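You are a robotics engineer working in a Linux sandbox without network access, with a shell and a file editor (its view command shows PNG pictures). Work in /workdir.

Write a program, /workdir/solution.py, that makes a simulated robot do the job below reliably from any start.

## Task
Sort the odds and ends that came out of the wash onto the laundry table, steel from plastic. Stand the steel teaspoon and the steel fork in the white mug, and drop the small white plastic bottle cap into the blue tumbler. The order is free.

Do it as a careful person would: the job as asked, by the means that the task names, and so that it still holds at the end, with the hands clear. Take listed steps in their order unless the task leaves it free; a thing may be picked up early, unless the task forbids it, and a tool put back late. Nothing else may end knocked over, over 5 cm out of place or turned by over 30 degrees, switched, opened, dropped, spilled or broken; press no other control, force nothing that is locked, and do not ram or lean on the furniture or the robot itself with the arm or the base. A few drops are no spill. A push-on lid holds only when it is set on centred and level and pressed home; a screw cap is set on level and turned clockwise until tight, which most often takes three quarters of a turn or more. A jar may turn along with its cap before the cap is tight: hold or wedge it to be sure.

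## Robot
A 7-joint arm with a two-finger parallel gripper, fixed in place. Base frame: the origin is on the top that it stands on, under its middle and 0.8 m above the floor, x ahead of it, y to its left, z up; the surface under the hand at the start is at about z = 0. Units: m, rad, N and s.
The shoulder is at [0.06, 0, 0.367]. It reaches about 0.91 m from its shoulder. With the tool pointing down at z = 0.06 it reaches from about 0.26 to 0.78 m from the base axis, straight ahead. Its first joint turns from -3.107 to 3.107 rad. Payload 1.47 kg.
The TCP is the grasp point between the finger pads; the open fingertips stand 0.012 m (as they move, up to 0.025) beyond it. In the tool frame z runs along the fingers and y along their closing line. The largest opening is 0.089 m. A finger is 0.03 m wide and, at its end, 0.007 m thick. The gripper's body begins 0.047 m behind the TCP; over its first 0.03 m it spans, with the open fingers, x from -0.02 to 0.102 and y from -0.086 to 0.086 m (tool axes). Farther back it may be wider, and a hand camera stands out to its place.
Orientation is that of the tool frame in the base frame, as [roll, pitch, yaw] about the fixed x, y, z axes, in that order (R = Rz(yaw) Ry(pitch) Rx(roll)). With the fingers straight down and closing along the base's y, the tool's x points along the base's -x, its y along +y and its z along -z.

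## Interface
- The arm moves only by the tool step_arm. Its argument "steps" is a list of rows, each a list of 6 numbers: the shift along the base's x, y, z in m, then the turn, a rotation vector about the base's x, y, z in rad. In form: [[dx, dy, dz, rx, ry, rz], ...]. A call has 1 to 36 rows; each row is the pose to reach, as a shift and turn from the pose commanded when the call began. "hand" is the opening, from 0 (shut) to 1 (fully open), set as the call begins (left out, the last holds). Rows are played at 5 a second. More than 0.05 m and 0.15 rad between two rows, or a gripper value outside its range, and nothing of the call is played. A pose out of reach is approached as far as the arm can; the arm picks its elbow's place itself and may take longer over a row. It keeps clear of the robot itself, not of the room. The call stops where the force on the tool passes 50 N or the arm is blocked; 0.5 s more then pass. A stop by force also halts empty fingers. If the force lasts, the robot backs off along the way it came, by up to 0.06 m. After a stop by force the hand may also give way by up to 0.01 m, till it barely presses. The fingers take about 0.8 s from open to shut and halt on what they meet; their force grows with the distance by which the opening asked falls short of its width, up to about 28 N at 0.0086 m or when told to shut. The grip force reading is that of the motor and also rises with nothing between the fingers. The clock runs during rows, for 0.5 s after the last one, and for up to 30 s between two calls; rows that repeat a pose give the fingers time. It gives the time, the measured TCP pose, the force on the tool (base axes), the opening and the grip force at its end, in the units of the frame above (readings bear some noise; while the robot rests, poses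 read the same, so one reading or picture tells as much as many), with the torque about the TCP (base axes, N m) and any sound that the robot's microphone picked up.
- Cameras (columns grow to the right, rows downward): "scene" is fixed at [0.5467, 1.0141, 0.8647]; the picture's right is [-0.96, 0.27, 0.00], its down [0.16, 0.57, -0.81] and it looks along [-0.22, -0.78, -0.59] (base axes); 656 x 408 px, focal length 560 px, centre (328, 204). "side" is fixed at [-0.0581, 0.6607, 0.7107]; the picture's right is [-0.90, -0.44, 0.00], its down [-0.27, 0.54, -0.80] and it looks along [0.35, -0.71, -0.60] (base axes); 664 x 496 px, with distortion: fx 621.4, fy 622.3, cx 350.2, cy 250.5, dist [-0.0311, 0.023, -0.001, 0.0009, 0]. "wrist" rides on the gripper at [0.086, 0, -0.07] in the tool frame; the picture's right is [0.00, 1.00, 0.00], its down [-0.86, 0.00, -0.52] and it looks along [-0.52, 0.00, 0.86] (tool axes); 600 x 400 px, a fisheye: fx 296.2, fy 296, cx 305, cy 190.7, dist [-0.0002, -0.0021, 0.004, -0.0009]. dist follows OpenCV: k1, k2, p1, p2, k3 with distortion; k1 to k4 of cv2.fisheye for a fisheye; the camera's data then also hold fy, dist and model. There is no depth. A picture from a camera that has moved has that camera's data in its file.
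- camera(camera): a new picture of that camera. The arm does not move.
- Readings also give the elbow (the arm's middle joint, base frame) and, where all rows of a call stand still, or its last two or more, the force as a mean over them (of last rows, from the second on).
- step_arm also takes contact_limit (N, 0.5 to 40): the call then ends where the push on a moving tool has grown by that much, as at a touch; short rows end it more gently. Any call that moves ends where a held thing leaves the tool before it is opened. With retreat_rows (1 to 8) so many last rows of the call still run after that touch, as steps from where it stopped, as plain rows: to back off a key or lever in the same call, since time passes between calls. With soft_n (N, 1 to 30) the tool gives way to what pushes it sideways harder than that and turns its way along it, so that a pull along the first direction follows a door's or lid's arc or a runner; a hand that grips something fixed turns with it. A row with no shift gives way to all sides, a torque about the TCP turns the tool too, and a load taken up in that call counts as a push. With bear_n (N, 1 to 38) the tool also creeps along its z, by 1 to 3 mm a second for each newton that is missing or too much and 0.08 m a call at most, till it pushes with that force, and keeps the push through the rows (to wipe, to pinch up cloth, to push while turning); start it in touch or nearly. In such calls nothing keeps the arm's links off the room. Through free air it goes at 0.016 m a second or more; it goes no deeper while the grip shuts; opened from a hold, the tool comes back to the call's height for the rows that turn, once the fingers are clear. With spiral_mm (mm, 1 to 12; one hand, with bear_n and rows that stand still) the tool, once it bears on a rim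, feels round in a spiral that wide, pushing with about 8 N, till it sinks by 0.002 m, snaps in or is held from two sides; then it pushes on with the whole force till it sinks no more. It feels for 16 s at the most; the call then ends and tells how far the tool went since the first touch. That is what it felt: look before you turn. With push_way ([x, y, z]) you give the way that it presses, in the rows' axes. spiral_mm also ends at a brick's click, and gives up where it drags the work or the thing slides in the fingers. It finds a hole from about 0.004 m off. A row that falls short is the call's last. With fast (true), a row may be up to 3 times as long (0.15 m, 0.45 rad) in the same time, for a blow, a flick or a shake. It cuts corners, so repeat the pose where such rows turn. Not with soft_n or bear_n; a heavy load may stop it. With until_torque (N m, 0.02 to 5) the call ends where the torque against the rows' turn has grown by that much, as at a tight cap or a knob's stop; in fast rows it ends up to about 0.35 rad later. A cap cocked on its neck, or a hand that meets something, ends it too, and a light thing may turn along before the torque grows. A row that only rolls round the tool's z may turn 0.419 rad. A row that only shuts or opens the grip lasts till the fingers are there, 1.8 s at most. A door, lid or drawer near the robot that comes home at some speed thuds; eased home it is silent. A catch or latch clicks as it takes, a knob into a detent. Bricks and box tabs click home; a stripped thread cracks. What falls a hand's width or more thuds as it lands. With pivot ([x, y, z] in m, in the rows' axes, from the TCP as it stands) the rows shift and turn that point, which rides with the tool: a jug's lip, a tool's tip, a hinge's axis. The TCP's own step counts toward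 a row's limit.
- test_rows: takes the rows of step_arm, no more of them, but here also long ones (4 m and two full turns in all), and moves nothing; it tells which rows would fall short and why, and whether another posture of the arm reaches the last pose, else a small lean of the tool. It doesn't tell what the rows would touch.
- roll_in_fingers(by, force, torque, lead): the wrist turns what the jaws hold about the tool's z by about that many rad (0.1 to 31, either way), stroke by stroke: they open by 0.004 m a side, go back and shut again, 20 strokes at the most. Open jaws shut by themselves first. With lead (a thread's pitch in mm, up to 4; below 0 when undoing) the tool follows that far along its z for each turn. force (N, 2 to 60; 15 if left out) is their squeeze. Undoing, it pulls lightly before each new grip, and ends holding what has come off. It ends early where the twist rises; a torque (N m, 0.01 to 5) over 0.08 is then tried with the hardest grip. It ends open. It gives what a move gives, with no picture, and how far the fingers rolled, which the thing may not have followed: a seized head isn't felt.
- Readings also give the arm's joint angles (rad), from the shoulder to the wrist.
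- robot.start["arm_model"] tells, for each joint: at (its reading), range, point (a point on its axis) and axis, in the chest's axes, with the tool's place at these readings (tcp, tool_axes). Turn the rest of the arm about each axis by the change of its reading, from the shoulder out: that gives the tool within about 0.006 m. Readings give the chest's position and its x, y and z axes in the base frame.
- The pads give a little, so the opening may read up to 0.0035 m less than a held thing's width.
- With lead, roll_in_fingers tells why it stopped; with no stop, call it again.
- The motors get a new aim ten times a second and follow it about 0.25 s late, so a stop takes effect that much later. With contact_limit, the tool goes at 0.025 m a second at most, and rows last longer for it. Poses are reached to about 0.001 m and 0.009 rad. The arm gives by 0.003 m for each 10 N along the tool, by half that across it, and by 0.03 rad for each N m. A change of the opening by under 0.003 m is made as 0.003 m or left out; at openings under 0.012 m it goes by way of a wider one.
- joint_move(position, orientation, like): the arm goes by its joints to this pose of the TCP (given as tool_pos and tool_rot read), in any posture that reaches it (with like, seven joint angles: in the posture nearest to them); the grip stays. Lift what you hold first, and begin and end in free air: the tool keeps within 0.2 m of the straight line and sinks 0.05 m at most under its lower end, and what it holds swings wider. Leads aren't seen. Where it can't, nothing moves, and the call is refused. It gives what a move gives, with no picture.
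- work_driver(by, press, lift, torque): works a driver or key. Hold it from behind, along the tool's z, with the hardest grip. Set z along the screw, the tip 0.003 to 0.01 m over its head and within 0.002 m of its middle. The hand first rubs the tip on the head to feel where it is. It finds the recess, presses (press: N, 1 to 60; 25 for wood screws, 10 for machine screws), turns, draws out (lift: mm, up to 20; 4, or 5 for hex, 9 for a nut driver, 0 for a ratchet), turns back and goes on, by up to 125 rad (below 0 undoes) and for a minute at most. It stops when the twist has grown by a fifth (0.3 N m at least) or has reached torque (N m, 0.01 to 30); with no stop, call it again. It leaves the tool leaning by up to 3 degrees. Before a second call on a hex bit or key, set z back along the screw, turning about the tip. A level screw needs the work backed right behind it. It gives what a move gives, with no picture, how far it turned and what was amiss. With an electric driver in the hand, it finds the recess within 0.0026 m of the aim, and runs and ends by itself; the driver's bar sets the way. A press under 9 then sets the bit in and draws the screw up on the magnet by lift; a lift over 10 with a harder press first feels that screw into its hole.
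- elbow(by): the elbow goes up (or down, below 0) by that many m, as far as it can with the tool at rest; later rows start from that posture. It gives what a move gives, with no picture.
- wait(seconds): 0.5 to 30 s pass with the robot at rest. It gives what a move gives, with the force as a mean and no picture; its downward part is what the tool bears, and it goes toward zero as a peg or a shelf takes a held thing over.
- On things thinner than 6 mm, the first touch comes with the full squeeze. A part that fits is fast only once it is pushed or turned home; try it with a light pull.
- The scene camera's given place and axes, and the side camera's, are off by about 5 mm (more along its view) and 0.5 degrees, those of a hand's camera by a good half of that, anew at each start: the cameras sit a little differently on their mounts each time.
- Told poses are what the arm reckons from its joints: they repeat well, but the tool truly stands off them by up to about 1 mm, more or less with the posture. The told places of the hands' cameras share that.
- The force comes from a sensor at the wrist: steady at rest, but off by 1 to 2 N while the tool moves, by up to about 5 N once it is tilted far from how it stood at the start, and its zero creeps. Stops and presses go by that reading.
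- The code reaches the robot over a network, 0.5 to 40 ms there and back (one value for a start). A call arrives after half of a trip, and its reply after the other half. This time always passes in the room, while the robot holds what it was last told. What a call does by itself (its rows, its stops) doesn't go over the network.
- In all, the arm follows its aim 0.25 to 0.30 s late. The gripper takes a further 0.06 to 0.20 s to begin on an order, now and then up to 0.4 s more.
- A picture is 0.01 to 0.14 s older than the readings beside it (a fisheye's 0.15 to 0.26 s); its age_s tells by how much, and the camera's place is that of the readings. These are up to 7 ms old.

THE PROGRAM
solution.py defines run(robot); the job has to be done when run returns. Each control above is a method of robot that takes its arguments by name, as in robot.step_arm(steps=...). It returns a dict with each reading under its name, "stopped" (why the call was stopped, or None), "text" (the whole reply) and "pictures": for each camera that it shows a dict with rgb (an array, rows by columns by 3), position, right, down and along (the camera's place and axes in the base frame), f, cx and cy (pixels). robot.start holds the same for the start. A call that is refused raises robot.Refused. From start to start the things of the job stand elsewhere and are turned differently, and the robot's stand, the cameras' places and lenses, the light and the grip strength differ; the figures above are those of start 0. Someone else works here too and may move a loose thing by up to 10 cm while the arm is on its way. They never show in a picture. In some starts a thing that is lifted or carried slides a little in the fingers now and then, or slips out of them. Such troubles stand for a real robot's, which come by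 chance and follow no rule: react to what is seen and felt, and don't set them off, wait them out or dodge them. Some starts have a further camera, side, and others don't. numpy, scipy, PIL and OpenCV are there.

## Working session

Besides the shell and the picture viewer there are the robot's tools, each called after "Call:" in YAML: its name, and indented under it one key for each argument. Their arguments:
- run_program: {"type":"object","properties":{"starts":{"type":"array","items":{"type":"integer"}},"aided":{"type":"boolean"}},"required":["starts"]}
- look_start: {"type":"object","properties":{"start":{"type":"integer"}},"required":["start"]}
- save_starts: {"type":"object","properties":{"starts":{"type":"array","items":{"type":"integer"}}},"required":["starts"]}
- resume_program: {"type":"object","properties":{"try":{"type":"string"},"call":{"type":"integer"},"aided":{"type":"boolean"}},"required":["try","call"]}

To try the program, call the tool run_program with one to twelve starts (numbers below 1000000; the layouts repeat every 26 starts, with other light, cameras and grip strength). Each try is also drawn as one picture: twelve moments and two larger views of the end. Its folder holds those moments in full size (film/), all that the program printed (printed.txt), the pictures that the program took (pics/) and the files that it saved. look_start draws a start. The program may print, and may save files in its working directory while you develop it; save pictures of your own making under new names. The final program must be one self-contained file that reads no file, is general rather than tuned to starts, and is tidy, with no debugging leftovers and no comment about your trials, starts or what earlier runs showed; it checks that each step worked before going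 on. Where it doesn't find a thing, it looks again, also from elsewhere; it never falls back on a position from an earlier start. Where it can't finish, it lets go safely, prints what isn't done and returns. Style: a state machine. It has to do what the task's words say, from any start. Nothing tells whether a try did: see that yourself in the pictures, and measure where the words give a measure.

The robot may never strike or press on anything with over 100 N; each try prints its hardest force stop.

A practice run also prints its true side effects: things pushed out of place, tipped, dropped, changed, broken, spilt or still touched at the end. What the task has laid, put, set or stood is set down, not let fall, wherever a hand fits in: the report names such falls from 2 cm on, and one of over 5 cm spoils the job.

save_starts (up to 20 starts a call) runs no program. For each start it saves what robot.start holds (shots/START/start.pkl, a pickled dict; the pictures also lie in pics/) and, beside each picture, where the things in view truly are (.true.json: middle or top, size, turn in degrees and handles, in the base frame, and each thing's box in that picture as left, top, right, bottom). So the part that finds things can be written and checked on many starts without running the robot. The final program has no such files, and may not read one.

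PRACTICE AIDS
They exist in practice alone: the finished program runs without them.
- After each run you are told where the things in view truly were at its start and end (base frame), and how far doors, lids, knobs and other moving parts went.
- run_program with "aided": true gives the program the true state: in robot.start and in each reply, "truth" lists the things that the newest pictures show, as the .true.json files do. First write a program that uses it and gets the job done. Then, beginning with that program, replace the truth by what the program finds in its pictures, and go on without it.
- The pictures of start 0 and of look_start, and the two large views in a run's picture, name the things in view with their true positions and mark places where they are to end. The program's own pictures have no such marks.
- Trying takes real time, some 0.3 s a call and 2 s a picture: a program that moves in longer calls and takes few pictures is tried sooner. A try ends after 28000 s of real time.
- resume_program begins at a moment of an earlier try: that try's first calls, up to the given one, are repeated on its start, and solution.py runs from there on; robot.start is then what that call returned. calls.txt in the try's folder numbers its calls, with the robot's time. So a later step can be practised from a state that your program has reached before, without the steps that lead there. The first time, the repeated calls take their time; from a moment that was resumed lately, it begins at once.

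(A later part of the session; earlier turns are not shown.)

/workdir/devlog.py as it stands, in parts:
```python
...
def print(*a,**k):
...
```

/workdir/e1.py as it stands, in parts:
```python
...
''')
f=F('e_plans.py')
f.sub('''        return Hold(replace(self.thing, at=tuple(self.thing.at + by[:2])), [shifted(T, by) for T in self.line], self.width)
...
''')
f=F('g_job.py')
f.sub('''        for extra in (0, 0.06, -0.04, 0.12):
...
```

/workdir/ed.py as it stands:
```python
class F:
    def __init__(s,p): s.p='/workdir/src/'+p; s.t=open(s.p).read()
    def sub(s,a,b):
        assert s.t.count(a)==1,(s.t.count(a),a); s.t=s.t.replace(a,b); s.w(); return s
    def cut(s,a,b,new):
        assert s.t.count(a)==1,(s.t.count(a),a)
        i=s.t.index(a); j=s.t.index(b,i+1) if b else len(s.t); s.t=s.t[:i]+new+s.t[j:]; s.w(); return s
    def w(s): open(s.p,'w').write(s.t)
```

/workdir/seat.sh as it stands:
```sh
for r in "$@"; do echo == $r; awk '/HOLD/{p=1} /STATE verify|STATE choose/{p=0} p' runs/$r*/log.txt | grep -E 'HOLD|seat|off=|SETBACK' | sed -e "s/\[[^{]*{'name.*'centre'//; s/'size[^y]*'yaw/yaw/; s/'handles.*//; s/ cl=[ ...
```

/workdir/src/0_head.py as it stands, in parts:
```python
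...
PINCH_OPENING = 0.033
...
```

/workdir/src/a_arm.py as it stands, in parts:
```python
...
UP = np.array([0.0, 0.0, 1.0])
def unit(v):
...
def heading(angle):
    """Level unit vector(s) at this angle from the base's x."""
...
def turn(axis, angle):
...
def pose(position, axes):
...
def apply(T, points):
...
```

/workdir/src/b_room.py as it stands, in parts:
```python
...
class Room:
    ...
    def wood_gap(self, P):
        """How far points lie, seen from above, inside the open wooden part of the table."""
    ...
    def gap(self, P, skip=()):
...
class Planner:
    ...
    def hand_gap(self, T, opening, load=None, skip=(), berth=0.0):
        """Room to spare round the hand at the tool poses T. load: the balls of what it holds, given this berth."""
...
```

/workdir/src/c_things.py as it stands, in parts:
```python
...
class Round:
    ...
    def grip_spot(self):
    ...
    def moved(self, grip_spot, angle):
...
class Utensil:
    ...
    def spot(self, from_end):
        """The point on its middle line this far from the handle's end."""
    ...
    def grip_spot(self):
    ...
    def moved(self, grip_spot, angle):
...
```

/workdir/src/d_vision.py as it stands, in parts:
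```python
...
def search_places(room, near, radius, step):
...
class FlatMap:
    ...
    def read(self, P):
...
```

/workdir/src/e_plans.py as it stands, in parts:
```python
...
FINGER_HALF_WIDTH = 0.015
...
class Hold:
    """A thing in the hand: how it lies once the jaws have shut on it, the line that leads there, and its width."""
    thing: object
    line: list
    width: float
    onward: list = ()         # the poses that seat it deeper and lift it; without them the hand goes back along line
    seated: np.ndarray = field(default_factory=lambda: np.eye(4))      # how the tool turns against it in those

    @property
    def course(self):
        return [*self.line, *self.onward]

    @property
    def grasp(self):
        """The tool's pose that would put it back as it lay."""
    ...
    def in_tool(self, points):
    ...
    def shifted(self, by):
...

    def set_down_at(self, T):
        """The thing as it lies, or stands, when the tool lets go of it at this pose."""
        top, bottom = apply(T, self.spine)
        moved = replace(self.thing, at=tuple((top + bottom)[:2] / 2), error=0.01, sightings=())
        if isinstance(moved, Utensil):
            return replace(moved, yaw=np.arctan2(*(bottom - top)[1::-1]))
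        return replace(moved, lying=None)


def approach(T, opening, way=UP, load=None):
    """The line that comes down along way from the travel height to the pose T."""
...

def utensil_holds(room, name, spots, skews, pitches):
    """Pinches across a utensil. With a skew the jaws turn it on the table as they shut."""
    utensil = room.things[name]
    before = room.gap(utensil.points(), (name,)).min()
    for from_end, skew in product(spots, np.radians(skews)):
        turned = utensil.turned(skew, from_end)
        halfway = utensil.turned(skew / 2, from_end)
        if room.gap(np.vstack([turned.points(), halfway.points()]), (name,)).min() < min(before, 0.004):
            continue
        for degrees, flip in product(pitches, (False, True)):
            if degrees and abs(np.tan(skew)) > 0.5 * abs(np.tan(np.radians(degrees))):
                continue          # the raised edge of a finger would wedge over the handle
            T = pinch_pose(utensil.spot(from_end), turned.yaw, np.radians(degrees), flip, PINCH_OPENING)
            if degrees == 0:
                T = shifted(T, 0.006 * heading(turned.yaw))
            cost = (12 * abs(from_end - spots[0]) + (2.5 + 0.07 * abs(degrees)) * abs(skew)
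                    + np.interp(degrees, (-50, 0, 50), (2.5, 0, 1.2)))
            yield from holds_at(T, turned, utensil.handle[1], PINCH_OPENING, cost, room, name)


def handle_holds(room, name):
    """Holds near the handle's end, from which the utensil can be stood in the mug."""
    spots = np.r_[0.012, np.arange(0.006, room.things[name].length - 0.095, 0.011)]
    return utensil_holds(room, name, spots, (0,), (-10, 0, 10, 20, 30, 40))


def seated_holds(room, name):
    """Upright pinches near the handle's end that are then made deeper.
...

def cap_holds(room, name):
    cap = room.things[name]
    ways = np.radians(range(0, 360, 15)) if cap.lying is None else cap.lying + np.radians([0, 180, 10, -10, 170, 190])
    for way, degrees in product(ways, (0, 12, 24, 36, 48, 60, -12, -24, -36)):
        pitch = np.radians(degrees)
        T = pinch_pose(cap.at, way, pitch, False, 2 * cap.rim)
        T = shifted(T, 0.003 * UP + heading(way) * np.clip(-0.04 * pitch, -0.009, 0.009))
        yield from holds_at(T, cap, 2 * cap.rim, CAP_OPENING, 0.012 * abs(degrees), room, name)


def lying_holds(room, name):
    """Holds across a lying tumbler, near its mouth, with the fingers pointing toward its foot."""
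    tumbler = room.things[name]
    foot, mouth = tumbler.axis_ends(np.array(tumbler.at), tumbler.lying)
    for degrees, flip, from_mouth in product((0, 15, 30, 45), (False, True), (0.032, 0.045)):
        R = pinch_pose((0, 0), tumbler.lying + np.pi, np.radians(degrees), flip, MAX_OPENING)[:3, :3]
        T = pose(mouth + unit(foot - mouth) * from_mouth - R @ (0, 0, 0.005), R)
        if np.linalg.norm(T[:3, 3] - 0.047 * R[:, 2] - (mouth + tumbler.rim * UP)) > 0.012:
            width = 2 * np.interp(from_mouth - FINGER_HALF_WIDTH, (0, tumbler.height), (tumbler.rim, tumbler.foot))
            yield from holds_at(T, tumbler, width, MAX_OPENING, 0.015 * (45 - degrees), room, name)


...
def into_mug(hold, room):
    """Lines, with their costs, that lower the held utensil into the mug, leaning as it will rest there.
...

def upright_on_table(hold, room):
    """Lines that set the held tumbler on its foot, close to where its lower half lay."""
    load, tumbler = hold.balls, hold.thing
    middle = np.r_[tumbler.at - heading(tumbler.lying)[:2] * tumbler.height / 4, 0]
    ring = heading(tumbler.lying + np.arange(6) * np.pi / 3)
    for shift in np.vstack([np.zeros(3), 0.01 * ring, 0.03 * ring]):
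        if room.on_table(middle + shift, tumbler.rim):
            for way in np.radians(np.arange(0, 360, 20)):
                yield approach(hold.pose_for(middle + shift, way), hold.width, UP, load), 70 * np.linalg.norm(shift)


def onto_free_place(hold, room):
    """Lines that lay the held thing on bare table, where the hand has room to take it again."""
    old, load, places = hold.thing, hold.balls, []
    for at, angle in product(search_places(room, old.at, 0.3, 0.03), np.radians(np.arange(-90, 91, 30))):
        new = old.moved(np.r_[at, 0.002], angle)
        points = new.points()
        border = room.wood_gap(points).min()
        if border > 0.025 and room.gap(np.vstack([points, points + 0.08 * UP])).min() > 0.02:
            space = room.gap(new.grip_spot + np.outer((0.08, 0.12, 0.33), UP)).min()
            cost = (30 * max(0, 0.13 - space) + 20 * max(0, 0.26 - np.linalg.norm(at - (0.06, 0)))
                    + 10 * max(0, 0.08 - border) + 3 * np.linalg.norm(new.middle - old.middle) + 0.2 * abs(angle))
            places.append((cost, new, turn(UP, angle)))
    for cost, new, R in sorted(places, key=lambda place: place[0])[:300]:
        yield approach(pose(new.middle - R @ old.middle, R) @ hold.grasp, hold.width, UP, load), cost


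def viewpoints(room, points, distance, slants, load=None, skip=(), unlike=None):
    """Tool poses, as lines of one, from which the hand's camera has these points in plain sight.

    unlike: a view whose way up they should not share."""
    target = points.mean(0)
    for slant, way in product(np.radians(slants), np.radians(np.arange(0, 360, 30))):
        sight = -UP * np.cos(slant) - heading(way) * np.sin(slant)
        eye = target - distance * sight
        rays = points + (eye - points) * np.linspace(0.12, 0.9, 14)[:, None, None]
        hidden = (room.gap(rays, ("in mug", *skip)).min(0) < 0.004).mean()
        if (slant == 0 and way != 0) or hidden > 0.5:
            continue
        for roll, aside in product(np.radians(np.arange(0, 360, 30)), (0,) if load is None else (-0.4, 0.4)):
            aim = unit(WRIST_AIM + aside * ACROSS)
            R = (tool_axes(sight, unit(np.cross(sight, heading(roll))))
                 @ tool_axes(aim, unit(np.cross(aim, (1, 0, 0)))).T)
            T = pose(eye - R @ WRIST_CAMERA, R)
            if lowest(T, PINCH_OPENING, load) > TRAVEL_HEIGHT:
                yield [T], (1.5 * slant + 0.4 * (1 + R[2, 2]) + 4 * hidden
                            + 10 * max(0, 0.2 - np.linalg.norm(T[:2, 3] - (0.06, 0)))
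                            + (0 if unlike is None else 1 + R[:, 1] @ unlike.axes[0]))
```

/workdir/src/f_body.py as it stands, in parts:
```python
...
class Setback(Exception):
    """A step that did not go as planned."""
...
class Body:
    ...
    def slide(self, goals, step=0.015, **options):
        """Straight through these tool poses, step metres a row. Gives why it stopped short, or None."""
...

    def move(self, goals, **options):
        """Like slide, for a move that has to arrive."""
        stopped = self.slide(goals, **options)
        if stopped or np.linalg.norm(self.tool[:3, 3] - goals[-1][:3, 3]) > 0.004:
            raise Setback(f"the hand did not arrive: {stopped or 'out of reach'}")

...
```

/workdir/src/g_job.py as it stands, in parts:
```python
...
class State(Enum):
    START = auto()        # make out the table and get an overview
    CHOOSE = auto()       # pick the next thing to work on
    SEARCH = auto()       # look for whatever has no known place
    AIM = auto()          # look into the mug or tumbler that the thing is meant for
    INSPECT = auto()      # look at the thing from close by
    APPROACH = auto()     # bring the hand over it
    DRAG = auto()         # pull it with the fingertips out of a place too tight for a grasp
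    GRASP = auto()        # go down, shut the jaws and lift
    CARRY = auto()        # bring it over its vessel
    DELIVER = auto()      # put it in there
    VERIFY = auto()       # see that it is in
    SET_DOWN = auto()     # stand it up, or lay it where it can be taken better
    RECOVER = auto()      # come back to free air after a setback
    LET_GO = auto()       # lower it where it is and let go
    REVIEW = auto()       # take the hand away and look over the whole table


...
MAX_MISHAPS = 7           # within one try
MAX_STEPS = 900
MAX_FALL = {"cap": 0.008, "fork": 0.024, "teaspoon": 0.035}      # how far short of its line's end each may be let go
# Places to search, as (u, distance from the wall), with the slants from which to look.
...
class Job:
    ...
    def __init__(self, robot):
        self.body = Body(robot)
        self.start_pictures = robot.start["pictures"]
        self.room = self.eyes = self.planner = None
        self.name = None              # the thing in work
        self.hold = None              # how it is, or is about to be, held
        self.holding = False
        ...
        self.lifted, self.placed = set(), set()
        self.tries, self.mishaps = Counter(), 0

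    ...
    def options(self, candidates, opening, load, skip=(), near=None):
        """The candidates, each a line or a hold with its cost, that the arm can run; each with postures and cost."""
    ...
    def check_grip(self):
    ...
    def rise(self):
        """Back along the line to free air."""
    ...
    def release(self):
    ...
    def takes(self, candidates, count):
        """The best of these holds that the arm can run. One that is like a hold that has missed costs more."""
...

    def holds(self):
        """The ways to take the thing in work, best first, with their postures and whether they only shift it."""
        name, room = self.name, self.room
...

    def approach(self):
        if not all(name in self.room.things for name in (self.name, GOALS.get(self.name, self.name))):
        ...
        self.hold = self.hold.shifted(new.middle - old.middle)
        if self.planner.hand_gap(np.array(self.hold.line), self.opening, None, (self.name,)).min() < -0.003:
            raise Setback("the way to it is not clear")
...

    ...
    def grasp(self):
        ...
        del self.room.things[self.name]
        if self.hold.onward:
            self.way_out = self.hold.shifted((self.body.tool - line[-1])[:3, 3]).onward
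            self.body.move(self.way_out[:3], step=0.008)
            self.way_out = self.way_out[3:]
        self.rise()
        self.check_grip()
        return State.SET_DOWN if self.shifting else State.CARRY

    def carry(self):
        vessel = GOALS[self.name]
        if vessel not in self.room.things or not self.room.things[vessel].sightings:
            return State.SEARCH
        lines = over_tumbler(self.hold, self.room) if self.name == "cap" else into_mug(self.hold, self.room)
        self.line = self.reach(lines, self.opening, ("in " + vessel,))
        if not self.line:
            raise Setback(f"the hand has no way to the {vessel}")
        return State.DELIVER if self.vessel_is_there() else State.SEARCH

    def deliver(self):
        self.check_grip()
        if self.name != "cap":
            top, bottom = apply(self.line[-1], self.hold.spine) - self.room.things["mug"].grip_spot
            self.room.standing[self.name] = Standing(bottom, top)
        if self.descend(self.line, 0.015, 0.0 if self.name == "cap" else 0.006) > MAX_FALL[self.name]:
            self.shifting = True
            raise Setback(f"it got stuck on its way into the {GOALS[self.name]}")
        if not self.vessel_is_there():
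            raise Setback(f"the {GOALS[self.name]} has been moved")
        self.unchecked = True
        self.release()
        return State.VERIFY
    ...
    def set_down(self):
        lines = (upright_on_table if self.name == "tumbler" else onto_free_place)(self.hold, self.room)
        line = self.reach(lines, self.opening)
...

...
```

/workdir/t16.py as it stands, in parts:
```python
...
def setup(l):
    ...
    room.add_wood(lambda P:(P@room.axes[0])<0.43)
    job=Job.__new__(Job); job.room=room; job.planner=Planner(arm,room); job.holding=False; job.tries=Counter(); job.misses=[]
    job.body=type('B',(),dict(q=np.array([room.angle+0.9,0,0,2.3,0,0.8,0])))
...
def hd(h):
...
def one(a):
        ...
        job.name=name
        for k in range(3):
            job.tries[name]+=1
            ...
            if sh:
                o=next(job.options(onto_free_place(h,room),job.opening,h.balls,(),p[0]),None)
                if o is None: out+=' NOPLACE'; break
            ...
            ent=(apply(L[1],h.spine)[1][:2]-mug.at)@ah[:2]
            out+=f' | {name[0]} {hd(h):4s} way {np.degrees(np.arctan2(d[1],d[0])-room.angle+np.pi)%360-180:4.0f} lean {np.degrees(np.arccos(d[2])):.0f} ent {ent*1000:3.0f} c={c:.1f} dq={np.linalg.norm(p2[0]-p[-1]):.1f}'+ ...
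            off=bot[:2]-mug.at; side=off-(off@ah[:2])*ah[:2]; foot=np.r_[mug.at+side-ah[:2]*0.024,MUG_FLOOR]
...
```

```bash
cd /workdir; ./seat.sh 045_start2017 045_start2014
```

```text
== 045_start2017
   HOLD pitch 0A w=0.0170 shift=False spine=[ 0.012   0.      0.0228 -0.173   0.      0.0228]
SETBACK fork grasp it has been moved
   HOLD pitch 0A w=0.0170 shift=False spine=[ 0.023   0.      0.0228 -0.162   0.      0.0228]
  55 step_arm  97.0 p=[ 0.319  -0.1617  0.142 ] f=[-0.2 -0.5 -0.5] m=[ 0.04 -0.03  0.  ] off=[0.6 0.3 0.2]
  56 joint_move  98.9 p=[ 0.4006 -0.0648  0.2012] f=[ 0.  -0.2 -0.5] m=[ 0.   -0.03  0.  ] off=[ 0.6 -0.1  0.7]
  57 joint_move  99.8 p=[0.4585 0.0363 0.269 ] f=[-0.1 -0.6 -1. ] m=[ 0.06 -0.11  0.03] off=[-0.2  0.3  0.5]
  58 joint_move  100.9 p=[0.5247 0.0791 0.2785] f=[-0.2 -0.7 -1.1] m=[ 0.09 -0.11  0.05] off=[-0.1  0.5  0.5]
  59 joint_move  102.1 p=[0.5777 0.099  0.2798] f=[-0.2 -0.5 -1.1] m=[ 0.05 -0.11  0.04] off=[0.2 0.2 0. ]
  60 joint_move  103.2 p=[0.6083 0.1006 0.2738] f=[ 0.  -0.1 -0.5] m=[-0.01 -0.07 -0.04] off=[-0.5  0.8  0.5]
  62 camera scene 104.2 p=[0.6083 0.1005 0.2737] f=[-0.4  0.1 -1.4] m=[-0.02 -0.17 -0.02] off=[-0.5  0.5  0.4]
  64 camera wrist 105.3 p=[0.6083 0.1005 0.2737] f=[-0.2 -0.1 -1.4] m=[ 0.   -0.17  0.  ] off=[-0.5  0.5  0.4]
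  66 camera side 106.4 p=[0.6083 0.1005 0.2737] f=[-0.2  0.3 -1.5] m=[-0.03 -0.18 -0.05] off=[-0.5  0.5  0.4]
  67 step_arm  111.3 p=[0.6081 0.1008 0.1744] f=[ 0.  -0.3 -1.4] m=[ 0.02 -0.15  0.03] off=[-0.5 -0.2  4. ] SLID
  68 step_arm  113.9 p=[0.6089 0.101  0.1629] f=[ 0.  -0.2 -0.7] m=[-0.01 -0.13  0.02] off=[-1.3 -0.   3.5]
  70 camera scene 114.9 p=[0.6089 0.1011 0.1629] f=[ 0.1 -0.4 -0.9] m=[ 0.02 -0.1   0.03] off=[-1.3  0.1  3.5]
  72 camera wrist 116.0 p=[0.6089 0.1011 0.1629] f=[-0.1 -0.1 -1. ] m=[ 0.   -0.11  0.  ] off=[-1.3  0.1  3.5]
  74 camera side 117.0 p=[0.6089 0.1011 0.1629] f=[ 0.1 -0.3 -1.1] m=[ 0.01 -0.11  0.03] off=[-1.3  0.1  3.5]
  75 step_arm 0.3707865168539326 118.3 p=[0.6089 0.1011 0.1628] f=[ 0.1 -0.2 -1.1] m=[ 0.02 -0.14  0.02] off=[-10.5   0.1   9.5] SLID
   HOLD pitch -45A w=0.0120 shift=True spine=[ 0.0218 -0.      0.0588 -0.0702  0.     -0.0332]
  102 step_arm  160.4 p=[0.1922 0.0655 0.1439] f=[0.4 0.2 0.2] m=[ 0.02  0.03 -0.01] off=[-0.1  1.8 -0.3]
  103 joint_move  162.1 p=[0.2883 0.0879 0.1515] f=[ 0.6  0.  -0.4] m=[-0.01  0.07 -0.03] off=[-0.2  1.3  0.1]
  104 joint_move  163.2 p=[0.3489 0.0518 0.1485] f=[0.1 0.2 0. ] m=[-0.02  0.01  0.02] off=[-0.5  1.5 -0. ]
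  105 step_arm  168.3 p=[0.349  0.0528 0.0437] f=[0.3 0.3 0.3] m=[0.   0.02 0.01] off=[ 0.3  1.7 -0.3]
  106 step_arm  171.4 p=[0.3493 0.0529 0.0286] f=[0.5 0.5 0.6] m=[-0.05  0.05  0.01] off=[-0.4  1.8  0.2]
  107 step_arm 0.3707865168539326 172.5 p=[0.3493 0.0529 0.0286] f=[0.5 0.5 0.5] m=[-0.01  0.03  0.  ] off=[-0.4  1.8  0.2]
   HOLD pitch 0A w=0.0120 shift=False spine=[ 0.0274  0.      0.0128 -0.0992  0.      0.0425]
  135 step_arm  214.4 p=[0.3389 0.0214 0.0297] f=[-0.1 -0.8  5.9] m=[-0.13  0.03  0.  ] off=[ 0.6  0.1 -4. ] SLID
   NOTE seat : [0.351, 0.059, 0.014], yaw': 72.0, 'tilt': 11, 'foot_top_z': [0.0, 0.029], 
  136 step_arm  216.8 p=[0.3371 0.0153 0.0318] f=[ 0.6  0.8 10.6] m=[-0.17  0.01  0.  ] off=[-0.1 -0.4 -3.2]
   NOTE seat : [0.351, 0.056, 0.025], yaw': 72.0, 'tilt': 20, 'foot_top_z': [0.0, 0.049], 
  137 step_arm  219.3 p=[0.3353 0.0106 0.0303] f=[ 2.6  2.7 10.7] m=[-0.04 -0.17  0.  ] off=[ 0.7  0.1 -0.4]
   NOTE seat : [0.349, 0.053, 0.031], yaw': 72.0, 'tilt': 26, 'foot_top_z': [0.0, 0.061], 
  138 step_arm  222.0 p=[0.3311 0.0092 0.1474] f=[-0.5  0.  -0.6] m=[ 0.04 -0.05 -0.06] off=[ 1.  -0.6  1.3] SLID
SETBACK teaspoon grasp the hand did not arrive: out of reach
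  139 joint_move  224.2 p=[ 0.3807 -0.0255  0.1921] f=[ 0.2  0.2 -0.6] m=[0.   0.02 0.  ] off=[ 1.2 -0.1  1.2]
  140 joint_move  225.4 p=[ 0.4099 -0.0519  0.2092] f=[ 0.2 -0.1 -0.4] m=[0.01 0.05 0.01] off=[ 0.5 -0.4  1.7]
  141 joint_move  226.5 p=[0.504  0.0055 0.2608] f=[ 0.3  0.1 -0.3] m=[-0.02  0.03 -0.02] off=[ 0.1 -0.1  2.4]
  142 joint_move  228.4 p=[0.5631 0.1192 0.2278] f=[ 0.6  0.4 -0.3] m=[-0.04  0.03 -0.09] off=[ 0.8 -0.3  1.6]
  144 camera scene 229.4 p=[0.5632 0.1192 0.2278] f=[ 0.6  0.5 -0.3] m=[-0.03  0.04 -0.09] off=[ 0.7 -0.2  1.6]
  146 camera wrist 230.5 p=[0.5632 0.1192 0.2279] f=[ 0.8  0.5 -0.4] m=[-0.05  0.04 -0.12] off=[ 0.7 -0.2  1.6]
  148 camera side 231.6 p=[0.5632 0.1192 0.2279] f=[ 0.8  0.5 -0.2] m=[-0.03  0.05 -0.12] off=[ 0.7 -0.2  1.6]
  149 step_arm  237.3 p=[0.5633 0.1195 0.1294] f=[ 0.9  0.3 -0.3] m=[-0.01  0.06 -0.11] off=[1.2 0.  1.6]
  150 step_arm  240.5 p=[0.5635 0.1195 0.1127] f=[0.4 0.5 0.3] m=[-0.08  0.03 -0.1 ] off=[1.1 0.2 1.9]
  152 camera scene 241.5 p=[0.5635 0.1194 0.1127] f=[0.6 0.4 0.1] m=[-0.06  0.03 -0.1 ] off=[1.1 0.2 1.9]
  154 camera wrist 242.6 p=[0.5635 0.1194 0.1127] f=[ 0.6  0.5 -0.1] m=[-0.07  0.03 -0.09] off=[1.1 0.2 1.9]
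  156 camera side 243.6 p=[0.5635 0.1194 0.1127] f=[ 0.6  0.5 -0.2] m=[-0.07  0.02 -0.1 ] off=[1.1 0.2 1.9]
  157 step_arm 0.3707865168539326 244.8 p=[0.5636 0.1195 0.1127] f=[ 0.6  0.4 -0.3] m=[-0.05  0.03 -0.08] off=[-1.5 -1.1 16.1] SLID
== 045_start2014
   HOLD pitch 0B w=0.0170 shift=False spine=[-0.0354  0.      0.0118  0.1454 -0.      0.0512]
  31 step_arm  54.2 p=[ 0.271  -0.045   0.0286] f=[-0.4 -0.6  6.7] m=[ 0.13 -0.15  0.  ] off=[ 0.4  0.4 -7.1] SLID
   NOTE seat : [0.216, -0.065, 0.013], yaw': -160.0, 'tilt': 7, 'foot_top_z': [0.0, 0.027], 
  32 step_arm  56.1 p=[ 0.2748 -0.0435  0.0305] f=[-0.6  1.2  7.2] m=[ 0.14 -0.16  0.03] off=[-0.5  0.6 -4.2]
   NOTE seat : [0.218, -0.064, 0.022], yaw': -160.0, 'tilt': 12, 'foot_top_z': [0.0, 0.043], 
  33 step_arm  58.1 p=[ 0.2794 -0.0423  0.0296] f=[-1.9 -0.2  5.7] m=[ 0.04 -0.05  0.03] off=[-1.   0.3  1.7] SLID
   NOTE seat : [0.22, -0.064, 0.026], yaw': -160.0, 'tilt': 15, 'foot_top_z': [0.0, 0.052], 
  34 step_arm  61.0 p=[ 0.3839 -0.0612  0.1488] f=[ 0.  -0.1 -0.6] m=[0.   0.02 0.01] off=[-0.7  0.4  2.1]
  35 joint_move  62.6 p=[ 0.3861 -0.077   0.1555] f=[ 0.1 -0.3 -0.5] m=[ 0.01  0.03 -0.01] off=[-0.9  0.3  1.5]
  36 joint_move  64.7 p=[ 0.2717 -0.2639  0.1797] f=[0.  0.4 0.1] m=[-0.05 -0.02  0.02] off=[-2.4  0.5  6. ] SLID
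  37 joint_move  66.0 p=[ 0.1191 -0.3615  0.296 ] f=[-0.1 -0.1 -0.6] m=[-0.03  0.02 -0.01] off=[-2.  -0.   5.5]
  38 joint_move  67.8 p=[ 0.1473 -0.3712  0.2637] f=[ 0.1 -0.5 -0.2] m=[ 0.04  0.01 -0.04] off=[-1.6  0.8  5.6]
  40 camera scene 68.8 p=[ 0.1473 -0.3712  0.2637] f=[ 0.  -0.6 -0.2] m=[ 0.04  0.   -0.03] off=[-1.6  0.8  5.6]
  42 camera wrist 69.8 p=[ 0.1473 -0.3712  0.2637] f=[-0.1 -0.6 -0.2] m=[ 0.05 -0.01 -0.02] off=[-1.6  0.8  5.6]
  44 camera side 70.9 p=[ 0.1473 -0.3712  0.2637] f=[-0.1 -0.4 -0.1] m=[ 0.03 -0.01 -0.01] off=[-1.6  0.8  5.6]
  45 step_arm  75.9 p=[ 0.1465 -0.3717  0.165 ] f=[0.  0.  0.1] m=[ 0.02 -0.01  0.  ] off=[-1.5  0.6  5.8]
  46 step_arm  78.3 p=[ 0.1463 -0.3727  0.1548] f=[ 0.2 -0.2  0.4] m=[ 0.05 -0.01 -0.02] off=[-1.6  0.7  5.7]
  48 camera scene 79.3 p=[ 0.1463 -0.3727  0.1548] f=[ 0.2 -0.2  0.2] m=[ 0.06 -0.01 -0.02] off=[-1.9 -0.1  6.1]
  50 camera wrist 80.4 p=[ 0.1463 -0.3727  0.1548] f=[0.1 0.  0.1] m=[ 0.03  0.   -0.01] off=[-1.9 -0.1  6.1]
  52 camera side 81.4 p=[ 0.1463 -0.3727  0.1548] f=[0.2 0.  0.1] m=[ 0.03  0.   -0.02] off=[-1.9 -0.1  6.1]
  53 step_arm 0.3707865168539326 82.7 p=[ 0.1472 -0.3724  0.1546] f=[ 0.   0.  -0.1] m=[-0.03  0.01  0.01] off=[ 9.2 -0.1 12.8] SLID
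   HOLD pitch -15B w=0.0120 shift=True spine=[-0.0473  0.      0.0394  0.0782  0.      0.0058]
  80 step_arm  124.4 p=[ 0.0972 -0.1965  0.146 ] f=[ 0.4 -0.1 -0.4] m=[0.03 0.07 0.03] off=[-0.3 -0.3  0.2]
  81 joint_move  126.7 p=[ 0.204  -0.1798  0.1622] f=[ 0.3 -0.2 -0.3] m=[0.03 0.05 0.02] off=[-0.6 -0.4 -0.7]
  82 joint_move  128.7 p=[ 0.2986 -0.1071  0.1787] f=[ 0.2 -0.3 -0.3] m=[0.05 0.05 0.01] off=[ 0.5 -0.4 -0.3]
  83 joint_move  129.7 p=[ 0.345  -0.0605  0.1488] f=[ 0.  -0.3 -0.1] m=[0.04 0.01 0.02] off=[ 0.   0.2 -0.1]
  84 step_arm  134.8 p=[ 0.3471 -0.0611  0.0432] f=[ 0.2 -0.3 -0.3] m=[0.05 0.04 0.01] off=[ 0.3 -0.5 -0.7]
  85 step_arm  137.9 p=[ 0.3461 -0.0614  0.028 ] f=[-0.1 -0.5  0.3] m=[0.05 0.01 0.02] off=[-0.1  0.2 -0.9]
  86 step_arm 0.3707865168539326 139.1 p=[ 0.3458 -0.0604  0.0279] f=[ 0.2 -0.2 -0.1] m=[0.03 0.04 0.03] off=[ 1.1  0.3 -0.3]
   HOLD pitch 0A w=0.0120 shift=False spine=[ 0.0274  0.      0.0128 -0.0992  0.      0.0425]
  113 step_arm  181.6 p=[ 0.3335 -0.0317  0.0289] f=[ 0.1 -0.6  6.4] m=[0.19 0.13 0.02] off=[ 0.9  0.1 -4.8] SLID
   NOTE seat : [0.348, -0.068, 0.014], yaw': -68.0, 'tilt': 10, 'foot_top_z': [0.0, 0.027], 
  114 step_arm  183.9 p=[ 0.3314 -0.0258  0.0313] f=[ 0.4 -2.1  9.3] m=[0.15 0.08 0.01] off=[ 1.   0.  -2.9]
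   NOTE seat : [0.347, -0.065, 0.024], yaw': -68.0, 'tilt': 19, 'foot_top_z': [0.0, 0.048], 
  115 step_arm  186.3 p=[ 0.3294 -0.0214  0.0295] f=[ 1.8 -4.8  9.7] m=[0.06 0.05 0.03] off=[1.  0.3 0.4] SLID
   NOTE seat : [0.346, -0.063, 0.029], yaw': -69.0, 'tilt': 24, 'foot_top_z': [0.0, 0.057], 
  116 step_arm  188.8 p=[ 0.3272 -0.0187  0.1475] f=[ 0.3 -0.2 -0.1] m=[ 0.03  0.03 -0.02] off=[1.1 0.4 0.2]
  117 joint_move  190.8 p=[ 0.3158 -0.0376  0.1672] f=[ 0.6 -0.5 -0.4] m=[ 0.05  0.04 -0.01] off=[1.1 0.1 1. ]
  118 joint_move  192.1 p=[ 0.3111 -0.1024  0.1648] f=[ 0.2 -0.1 -0.2] m=[ 0.01  0.01 -0.01] off=[ 1.  -0.   0.2]
  119 joint_move  193.4 p=[ 0.2949 -0.1652  0.1666] f=[ 0.  -0.2 -0.6] m=[ 0.    0.02 -0.01] off=[ 0.7 -0.3  0.5]
  120 joint_move  194.7 p=[ 0.2705 -0.2218  0.1749] f=[ 0.2  0.  -0.4] m=[-0.02  0.04  0.  ] off=[ 0.9 -0.5  0.9]
  121 joint_move  195.9 p=[ 0.243  -0.2689  0.1901] f=[-0.1  0.2 -0.7] m=[-0.08  0.06  0.03] off=[ 1.  -0.2  0.7]
  122 joint_move  197.2 p=[ 0.2197 -0.3063  0.2107] f=[ 0.4  0.2 -0.8] m=[-0.05  0.12  0.02] off=[ 0.4 -0.1  2.4]
  123 joint_move  198.5 p=[ 0.2022 -0.3347  0.2314] f=[ 0.4  0.2 -0.7] m=[-0.03  0.12  0.05] off=[ 0.6 -0.5  1.6]
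  124 joint_move  199.4 p=[ 0.1835 -0.3423  0.2283] f=[ 0.   0.  -0.9] m=[-0.01  0.11  0.01] off=[0.5 0.2 2.2]
  126 camera scene 200.4 p=[ 0.1836 -0.3424  0.2283] f=[ 0.   0.  -0.8] m=[-0.01  0.1   0.01] off=[0.5 0.3 2.3]
  128 camera wrist 201.5 p=[ 0.1836 -0.3424  0.2283] f=[-0.1  0.  -0.8] m=[-0.02  0.1   0.02] off=[0.5 0.3 2.3]
  130 camera side 202.6 p=[ 0.1836 -0.3424  0.2283] f=[-0.1  0.  -0.9] m=[-0.01  0.1   0.  ] off=[0.5 0.3 2.3]
  131 step_arm  207.5 p=[ 0.1839 -0.3418  0.1285] f=[ 0.2  0.1 -0.7] m=[-0.02  0.1   0.03] off=[ 0.1 -1.1  1.8]
  132 step_arm  210.6 p=[ 0.1844 -0.3426  0.1131] f=[0.2 0.1 0. ] m=[0.   0.1  0.02] off=[ 0.6 -0.3  2. ]
  134 camera scene 211.6 p=[ 0.1844 -0.3425  0.1131] f=[ 0.3  0.1 -0.3] m=[-0.01  0.11  0.02] off=[ 0.6 -0.4  2. ]
  136 camera wrist 212.7 p=[ 0.1844 -0.3425  0.1131] f=[ 0.3  0.  -0.4] m=[0.   0.12 0.01] off=[ 0.6 -0.4  2. ]
  138 camera side 213.7 p=[ 0.1844 -0.3425  0.1131] f=[ 0.2  0.2 -0.3] m=[0.   0.1  0.03] off=[ 0.6 -0.4  2. ]
  139 step_arm 0.3707865168539326 215.0 p=[ 0.1844 -0.3425  0.1131] f=[ 0.3  0.1 -0.6] m=[-0.02  0.1   0.02] off=[ 0.6 -0.4  2. ]
```

```bash
cd /workdir
cat > t41.py <<'E'
from t16 import *
def one(l):
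    job=setup(l); room=job.room; out=f'{l:2d}'
    for name in ('fork','teaspoon'):
        job.name=name; u=room.things[name]; out+=f' | {name[0]} r={np.linalg.norm(u.grip_spot[:2]-(0.06,0)):.2f} out={np.degrees(np.arccos(-heading(u.yaw)@unit(u.grip_spot-(0.06,0,0)))):3.0f} wall={room.wall-u.grip_spot@room.axes[1]:.2f}'
        H=list(seated_holds(room,name))
        def ok(n,hand=False):
            c=[(h.course[:n],c) for h,c in H]
            if hand: return int(any(job.planner.hand_gap(np.array(x),job.opening,None,(name,)).min()>0 for x,_ in c))
            return int(next(job.options(c,job.opening,None,(name,)),None) is not None)
        out+=f' n={len(H)} pinch {ok(6,1)}{ok(6)} roll {ok(9,1)}{ok(9)} up {ok(12,1)}{ok(12)}'
        room.things.pop(name)
    return out
with Pool(2) as p:
    for r in p.imap(one,range(26)): print(r,flush=True)
E
OMP_NUM_THREADS=1 python t41.py
```

```text
 0 | f r=0.28 out= 57 wall=0.45 n=4 pinch 00 roll 00 up 00 | t r=0.10 out=136 wall=0.32 n=4 pinch 00 roll 00 up 00
 1 | f r=0.20 out= 69 wall=0.31 n=0 pinch 00 roll 00 up 00 | t r=0.33 out= 91 wall=0.11 n=4 pinch 11 roll 10 up 10
 2 | f r=0.23 out= 50 wall=0.31 n=4 pinch 10 roll 10 up 11 | t r=0.33 out= 35 wall=0.10 n=4 pinch 11 roll 10 up 10
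 3 | f r=0.64 out= 10 wall=0.09 n=4 pinch 11 roll 10 up 10 | t r=0.28 out=167 wall=0.26 n=4 pinch 11 roll 00 up 00
 4 | f r=0.51 out= 47 wall=0.08 n=4 pinch 10 roll 00 up 00 | t r=0.17 out=111 wall=0.26 n=4 pinch 10 roll 00 up 00
 5 | f r=0.34 out= 80 wall=0.30 n=4 pinch 11 roll 11 up 11 | t r=0.20 out=100 wall=0.27 n=4 pinch 11 roll 00 up 00
 6 | f r=0.33 out= 24 wall=0.27 n=4 pinch 11 roll 11 up 11 | t r=0.35 out= 40 wall=0.11 n=4 pinch 11 roll 10 up 10
 7 | f r=0.16 out=171 wall=0.45 n=4 pinch 00 roll 00 up 00 | t r=0.10 out=163 wall=0.33 n=8 pinch 00 roll 00 up 00
 8 | f r=0.19 out=115 wall=0.27 n=4 pinch 10 roll 10 up 10 | t r=0.25 out= 74 wall=0.36 n=4 pinch 11 roll 00 up 00
 9 | f r=0.24 out= 56 wall=0.25 n=4 pinch 11 roll 10 up 10 | t r=0.22 out= 26 wall=0.30 n=4 pinch 10 roll 10 up 10
10 | f r=0.29 out=144 wall=0.22 n=4 pinch 11 roll 11 up 11 | t r=0.18 out= 87 wall=0.29 n=4 pinch 00 roll 00 up 00
11 | f r=0.21 out= 59 wall=0.23 n=4 pinch 10 roll 10 up 10 | t r=0.39 out= 50 wall=0.03 n=4 pinch 00 roll 00 up 00
12 | f r=0.24 out= 29 wall=0.41 n=4 pinch 11 roll 11 up 11 | t r=0.13 out=149 wall=0.32 n=4 pinch 00 roll 00 up 00
13 | f r=0.25 out=  7 wall=0.30 n=4 pinch 11 roll 11 up 11 | t r=0.41 out= 46 wall=0.07 n=4 pinch 11 roll 00 up 00
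14 | f r=0.23 out= 32 wall=0.42 n=4 pinch 11 roll 00 up 00 | t r=0.25 out= 50 wall=0.28 n=4 pinch 11 roll 11 up 11
15 | f r=0.24 out= 82 wall=0.19 n=4 pinch 11 roll 11 up 11 | t r=0.12 out=108 wall=0.33 n=4 pinch 00 roll 00 up 00
16 | f r=0.20 out=108 wall=0.20 n=4 pinch 10 roll 11 up 10 | t r=0.23 out=  3 wall=0.28 n=4 pinch 11 roll 00 up 00
17 | f r=0.29 out= 23 wall=0.22 n=4 pinch 11 roll 11 up 10 | t r=0.26 out=106 wall=0.39 n=4 pinch 00 roll 00 up 00
18 | f r=0.11 out=138 wall=0.38 n=8 pinch 00 roll 00 up 00 | t r=0.28 out=124 wall=0.25 n=4 pinch 11 roll 11 up 11
19 | f r=0.48 out= 11 wall=0.26 n=4 pinch 11 roll 11 up 11 | t r=0.40 out= 32 wall=0.15 n=4 pinch 11 roll 10 up 10
20 | f r=0.42 out=  4 wall=0.30 n=4 pinch 11 roll 11 up 11 | t r=0.17 out=160 wall=0.25 n=4 pinch 10 roll 00 up 00
21 | f r=0.33 out= 87 wall=0.30 n=4 pinch 00 roll 00 up 00 | t r=0.25 out=162 wall=0.16 n=4 pinch 11 roll 10 up 10
22 | f r=0.33 out= 39 wall=0.17 n=4 pinch 00 roll 00 up 00 | t r=0.34 out= 20 wall=0.09 n=4 pinch 11 roll 00 up 00
23 | f r=0.34 out= 72 wall=0.12 n=4 pinch 11 roll 10 up 10 | t r=0.16 out=130 wall=0.26 n=8 pinch 00 roll 00 up 00
24 | f r=0.20 out= 51 wall=0.31 n=4 pinch 11 roll 00 up 00 | t r=0.24 out= 51 wall=0.17 n=4 pinch 11 roll 00 up 00
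25 | f r=0.17 out= 92 wall=0.41 n=4 pinch 00 roll 00 up 00 | t r=0.18 out= 42 wall=0.31 n=4 pinch 10 roll 10 up 10
```

```bash
cd /workdir; cat > p1.py <<'E'
from ed import F
f=F('e_plans.py')
f.sub('''    onward: list = ()         # the poses that seat it deeper and lift it; without them the hand goes back along line
''','''    onward: list = ()         # the poses that seat or shift it, then three up to free air; without them, back along line
''')
f.cut('def utensil_holds(','    before = room.gap','''def utensil_holds(room, name, utensil, spots, skews, pitches):
    """Pinches across a utensil. With a skew the jaws turn it on the table as they shut."""
''')
f.cut('def handle_holds(','def cap_holds','''def handle_holds(room, name, utensil):
    """Holds near the handle's end, from which the utensil can be stood in the mug."""
    spots = np.r_[0.012, np.arange(0.006, utensil.length - 0.095, 0.011)]
    return utensil_holds(room, name, utensil, spots, (0,), (-10, 0, 10, 20, 30, 40))


def seated_holds(room, name, utensil):
    """Upright pinches near the handle's end that are then made deeper.

    On the table the pads catch only the handle's thin edges. So the hand rolls back onto the fingers' rear corner:
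    the front corner raises the utensil, and the table pushes the end that sticks out behind in between the pads."""
    behind, span = min(0.022, utensil.length - 0.116), 2 * FINGER_HALF_WIDTH

    def back_about(from_end, angle):
        point, R = utensil.spot(from_end) * (1, 1, 0), turn(heading(utensil.yaw - np.pi / 2), angle)
        return pose(point - R @ point, R)

    for hold, cost in utensil_holds(room, name, utensil, (behind + FINGER_HALF_WIDTH - 0.006,), (0,), (0,)):
        for roll in np.radians((38, 30)):
            T, turned = hold.line[-1], roll - np.arcsin(np.sin(roll) * span / (span + behind))
            rolled = [shifted(back_about(behind, roll * share) @ T, 0.001 * UP) for share in (1 / 3, 2 / 3, 1)]
            seated = replace(hold, seated=np.linalg.inv(T) @ back_about(behind + span, turned) @ T)
            way_out = approach(rolled[-1], hold.width, (hold.line[0] - hold.line[-2])[:3, 3], seated.balls)[-2::-2]
            yield replace(seated, onward=rolled + way_out), cost - 2 * roll


def shifting_holds(room, name, utensil):
    """Holds anywhere on the handle, good for laying the utensil where there is more room."""
    spots = np.arange(utensil.handle[0] - 0.026, 0.005, -0.014)
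    return utensil_holds(room, name, utensil, spots, (0, 15, -15, 30, -30, 45, -45), range(-45, 46, 15))


def shifts(room, name, hold, places):
    """This hold with onward poses that skim the utensil over the table to each of the places, with their costs."""
    old, T = hold.thing, hold.line[-1]
    for new, cost in places:
        angle = (new.yaw - old.yaw + np.pi) % (2 * np.pi) - np.pi
        end = hold.laid_as(new)
        across = np.array([pose(T[:3, 3] + (end - T)[:3, 3] * share + 0.011 * UP, turn(UP, angle * share) @ T[:3, :3])
                           for share in np.linspace(0, 1, 10)])
        swept = apply(across, hold.in_tool(old.points()))
        gaps = np.minimum(room.gap(swept, (name,)), room.wood_gap(swept)).min(1)
        if (gaps >= np.minimum(gaps[0] + 0.002 * np.arange(10), 0.01) - 0.001).all():
            yield replace(hold, onward=[*across, end, *approach(end, PINCH_OPENING)[-2::-2]]), cost


''')
f.sub('''def cap_holds(room, name):
    cap = room.things[name]
''','''def cap_holds(room, name, cap):
''')
f.sub('''def lying_holds(room, name):
    """Holds across a lying tumbler, near its mouth, with the fingers pointing toward its foot."""
    tumbler = room.things[name]
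''','''def lying_holds(room, name, tumbler):
    """Holds across a lying tumbler, near its mouth, with the fingers pointing toward its foot."""
''')
f.sub('''    def set_down_at(self, T):''','''    def laid_as(self, new):
        """The tool's pose that has the thing lying as new does."""
        R = turn(UP, new.yaw - self.thing.yaw if isinstance(new, Utensil) else 0.0)
        return pose(new.middle - R @ self.thing.middle, R) @ self.grasp

    def set_down_at(self, T):''')
f.cut('def onto_free_place(','def viewpoints','''def free_places(room, name, old):
    """The thing as it could lie on bare table, where the hand has room to take it again; each with its cost."""
    places, turns = [], np.radians(np.arange(-120, 121, 30)) if isinstance(old, Utensil) else (0.0,)
    for at, angle in product(search_places(room, old.at, 0.3, 0.03), turns):
        new = old.moved(np.r_[at, 0.002], angle)
        points = new.points()
        border = room.wood_gap(points).min()
        if border > 0.025 and room.gap(np.vstack([points, points + 0.08 * UP]), (name,)).min() > 0.02:
            space = room.gap(new.grip_spot + np.outer((0.08, 0.12, 0.33), UP), (name,)).min()
            places.append((new, 30 * max(0, 0.13 - space) + 20 * max(0, 0.26 - np.linalg.norm(at - (0.06, 0)))
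                           + 10 * max(0, 0.08 - border) + 3 * np.linalg.norm(new.middle - old.middle)
                           + 0.2 * abs(angle)))
    return sorted(places, key=lambda place: place[1])[:300]


def onto_free_place(room, name, hold):
    """Lines that lay the held thing on such a place."""
    load = hold.balls
    for new, cost in free_places(room, name, hold.thing):
        yield approach(hold.laid_as(new), hold.width, UP, load), cost


''')
f.sub("def upright_on_table(hold, room):","def upright_on_table(room, name, hold):")
g=F('g_job.py')
g.sub('''    CARRY = auto() ''','''    SHIFT = auto()        # skim a utensil over the table to where there is room to seat it
    SEAT = auto()         # work its handle deeper in between the pads, and lift
    CARRY = auto() ''')
g.sub("MAX_STEPS = 900\n","MAX_SHIFTS = 4            # for each utensil; after these it is carried in a plain pinch\nMAX_STEPS = 900\n")
g.sub("self.tries, self.mishaps = Counter(), 0","self.tries, self.shifts, self.mishaps = Counter(), Counter(), 0")
g.cut("    def holds(self):","    def approach(self)",'''    def varied_takes(self, candidates):
        """Like takes, for six holds at most, each with another tilt of the hand."""
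        tilts = []
        for hold, postures, cost in self.takes(candidates, 60):
            if len(tilts) < 6 and not any(np.allclose(hold.line[-1][:3, :3], tilt) for tilt in tilts):
                tilts.append(hold.line[-1][:3, :3])
                yield hold, postures, cost

    def holds_for_mug(self, candidates):
        """Those of these holds from which the utensil can be stood in the mug, best first."""
        plans, skip = [], (self.name, "in mug")
        for hold, postures, cost in self.varied_takes(candidates):
            ways_in = self.options(into_mug(hold, self.room), self.opening, hold.balls, skip, postures[-1])
            plans += [(cost + more, hold, postures) for _, _, more in islice(ways_in, 1)]
        return [(hold, postures, False) for _, hold, postures in sorted(plans, key=lambda plan: plan[0])]

    def holds_for_shift(self, utensil):
        """Holds that skim the utensil to a place where it can be seated, best first."""
        room, name = self.room, self.name
        seatings = ((hold, cost + more) for new, cost in free_places(room, name, utensil)
                    for hold, more in seated_holds(room, name, new))
        places = {}
        for hold, _, cost in self.takes(seatings, 100):
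            places.setdefault((hold.thing.at, hold.thing.yaw), (hold.thing, cost))
        candidates = ((shift, cost + more) for hold, _, cost in self.varied_takes(shifting_holds(room, name, utensil))
                      for shift, more in shifts(room, name, hold, places.values()))
        return [(hold, postures, True) for hold, postures, _ in self.takes(candidates, 3)]

    def holds(self):
        """The ways to take the thing in work, best first, with their postures and whether they only shift it."""
        room, name, thing = self.room, self.name, self.room.things[self.name]
        if isinstance(thing, Utensil):
            yield from self.holds_for_mug(seated_holds(room, name, thing))
            if self.shifts[name] < MAX_SHIFTS:
                yield from self.holds_for_shift(thing)
            yield from self.holds_for_mug(handle_holds(room, name, thing))
        others = {"cap": cap_holds, "tumbler": lying_holds}.get(name, shifting_holds)
        for hold, postures, _ in self.takes(others(room, name, thing), 4):
            yield hold, postures, name != "cap"

''')
g.sub("np.array(self.hold.line), self.opening","np.array(self.hold.course), self.opening")
g.cut("        if self.hold.onward:\n","    def carry(self)",'''        if self.hold.onward:
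            self.hold = replace(self.hold, onward=self.hold.shifted((self.body.tool - line[-1])[:3, 3]).onward)
            return State.SHIFT if self.shifting else State.SEAT
        self.rise()
        self.check_grip()
        return State.SET_DOWN if self.shifting else State.CARRY

    def shift(self):
        *across, end = self.hold.onward[:-3]
        way_back, self.way_out = self.way_out, self.hold.onward[-3:]
        self.shifts[self.name] += 1
        stopped = self.body.slide(across, contact_limit=6)
        self.check_grip()
        if stopped or np.linalg.norm((self.body.tool - across[-1])[:3, 3]) > 0.006:
            self.way_out = way_back
            raise Setback(f"it could not be shifted: {stopped or 'out of reach'}")
        self.body.slide([shifted(end, -0.003 * UP)], step=0.002, contact_limit=2.5)
        self.room.things[self.name] = self.hold.set_down_at(self.body.tool)
        self.release()
        self.tries[self.name] -= 1
        return State.CHOOSE

    def seat(self):
        self.way_out = self.hold.onward[-3:]
        self.body.move(self.hold.onward, step=0.01, within=0.008)
        self.way_out = []
        self.check_grip()
        return State.CARRY

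''')
g.sub("else onto_free_place)(self.hold, self.room)","else onto_free_place)(self.room, self.name, self.hold)")
b=F('f_body.py')
b.sub("def move(self, goals, **options):","def move(self, goals, within=0.004, **options):").sub("goals[-1][:3, 3]) > 0.004:","goals[-1][:3, 3]) > within:")
E
python p1.py; python - <<'E'
s=open('/workdir/t16.py').read()
s=s.replace("job.tries=Counter();","job.tries=Counter(); job.shifts=Counter();")
s=s.replace("for k in range(3):","for k in range(6):")
s=s.replace("""            if sh:
""","""            if sh and len(h.onward):
                new=h.set_down_at(h.onward[-4]); room.things[name]=new; job.shifts[name]+=1
                out+=f' skim({hd(h)[:-1]} {np.linalg.norm(new.middle-th.middle)*100:.0f}cm {np.degrees((new.yaw-th.yaw+np.pi)%(2*np.pi)-np.pi):.0f})'; continue
            if sh:
""").replace("onto_free_place(h,room)","onto_free_place(room,name,h)")
s=s.replace("""+''.join(f' clear {x}' for x in cl)""","").replace(" ent {ent*1000:3.0f}","")
open('/workdir/t16.py','w').write(s)
E
time OMP_NUM_THREADS=1 python t16.py f
```

```text
 0 f: skim(0B 16cm -60) | f 0As  way   45 lean 28 c=0.7 dq=1.9 skim(-30B 14cm 30) | t 0As  way   45 lean 20 c=2.3 dq=2.2 [15s]
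 1 f: skim(30A 10cm 30) | f 0As  way  -44 lean 10 c=1.2 dq=2.7 skim(0A 9cm -0) | t 0As  way  -44 lean 10 c=2.6 dq=3.3 [11s]
 2 f: | f 0Bs  way  -45 lean 28 c=1.0 dq=2.5 skim(0B 4cm 60) skim(0B 4cm 0) skim(0B 4cm 0) | t 0Bs  way  -75 lean 10 c=2.5 dq=4.2 [16s]
 3 f: | f 0A   way  -30 lean 20 c=1.1 dq=2.6 skim(0B 2cm -120) | t 0As  way  -60 lean 10 c=2.3 dq=3.0 [12s]
 4 f: skim(30B 15cm 0) | f 0As  way   45 lean 10 c=1.1 dq=2.2 skim(-15A 12cm 0) | t 0As  way   15 lean 10 c=2.3 dq=2.9 [13s]
 5 f: | f 0As  way    0 lean 20 c=1.2 dq=2.8 skim(15B 18cm 0) | t 0As  way  -60 lean 10 c=2.4 dq=3.1 [9s]
 6 f: | f 0As  way    0 lean 20 c=1.1 dq=2.7 skim(0A 25cm 30) | t 0Bs  way  -60 lean 10 c=2.3 dq=2.6 [10s]
 7 f: skim(-15B 11cm 90) | f 0As  way   45 lean 20 c=0.7 dq=1.7 skim(-30A 16cm -60) | t 0Bs  way   75 lean 10 c=2.3 dq=2.1 [12s]
 8 f: skim(0B 7cm -30) | f 0Bs  way  -15 lean 28 c=1.0 dq=2.5 skim(30A 1cm -60) | t 0As  way  -46 lean 10 c=2.3 dq=2.8 [14s]
 9 f: | f 0Bs  way   60 lean 20 c=0.9 dq=1.8 skim(30A 8cm -30) | t 0As  way   60 lean 20 c=2.4 dq=2.3 [9s]
10 f: skim(0B 4cm 0) skim(0B 0cm 0) skim(0A 6cm 30) | f 0As  way   30 lean 10 c=1.1 dq=2.3 skim(-15B 12cm -30) | t 0As  way   60 lean 20 c=2.3 dq=2.2 [17s]
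11 f: skim(30A 9cm -30) | f 0As  way  -45 lean 28 c=0.9 dq=2.8 skim(-30B 17cm 0) skim(30A 3cm -30) | t 0As  way  -75 lean 10 c=2.4 dq=3.4 [17s]
12 f: | f 0Bs  way  -31 lean 28 c=1.3 dq=2.9 shift | t 0Bs  way  -61 lean 20 c=2.9 dq=4.3 [8s]
13 f: | f 0As  way   45 lean 28 c=0.8 dq=2.0 skim(0A 9cm -60) | t 0As  way   15 lean 10 c=2.4 dq=2.9 [8s]
14 f: skim(15A 27cm 0) | f 0As  way   60 lean 28 c=0.8 dq=1.7 | t 0Bs  way   90 lean 10 c=2.4 dq=2.6 [9s]
15 f: | f 0As  way   45 lean 28 c=0.8 dq=2.3 skim(-45A 13cm 0) | t 0As  way   45 lean 20 c=2.3 dq=2.2 [7s]
16 f: skim(-15B 13cm 0) skim(0B 0cm 0) | f 0As  way   30 lean 28 c=1.0 dq=2.2 skim(30A 8cm 30) | t 0As  way  -30 lean 10 c=2.3 dq=2.8 [19s]
17 f: | f 0As  way   45 lean 10 c=1.1 dq=2.2 skim(0B 10cm -30) | t 0As  way   45 lean 20 c=2.2 dq=2.1 [9s]
18 f: skim(-30B 13cm 60) | f 0Bs  way  -15 lean 10 c=1.2 dq=2.4 | t 0As  way  -15 lean 20 c=2.4 dq=2.4 [8s]
19 f: | f 0As  way   46 lean 20 c=0.8 dq=2.2 skim(0A 11cm 30) | t 0As  way   46 lean 20 c=2.2 dq=2.1 [9s]
20 f: | f 0As  way  -60 lean 20 c=0.9 dq=2.4 skim(-15B 8cm -120) | t 0As  way  -30 lean 10 c=2.4 dq=3.2 [9s]
21 f: skim(0B 14cm -90) | f 0As  way   60 lean 20 c=0.8 dq=1.9 skim(0B 14cm 0) | t 0Bs  way  -15 lean 10 c=2.8 dq=3.1 [13s]
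22 f: skim(0B 2cm -30) | f 0As  way   45 lean 28 c=0.7 dq=1.9 skim(0A 12cm -60) | t 0As  way  -30 lean 10 c=2.7 dq=2.5 [13s]
23 f: skim(0B 13cm 30) | f 0As  way   29 lean 10 c=1.1 dq=2.2 skim(-15B 16cm -60) | t 0As  way   59 lean 10 c=2.2 dq=2.4 [14s]
24 f: skim(30A 11cm 30) | f 0As  way  -75 lean 28 c=0.9 dq=2.5 | t 20A  way  -45 lean 20 c=2.3 dq=2.5 [16s]
25 f: skim(-15A 10cm -60) | f 0As  way  -46 lean 28 c=0.9 dq=2.8 skim(30A 18cm 0) | t 0As  way  -76 lean 10 c=2.2 dq=2.9 [16s]
real	2m50.046s
user	5m20.749s
sys	0m3.714s
```

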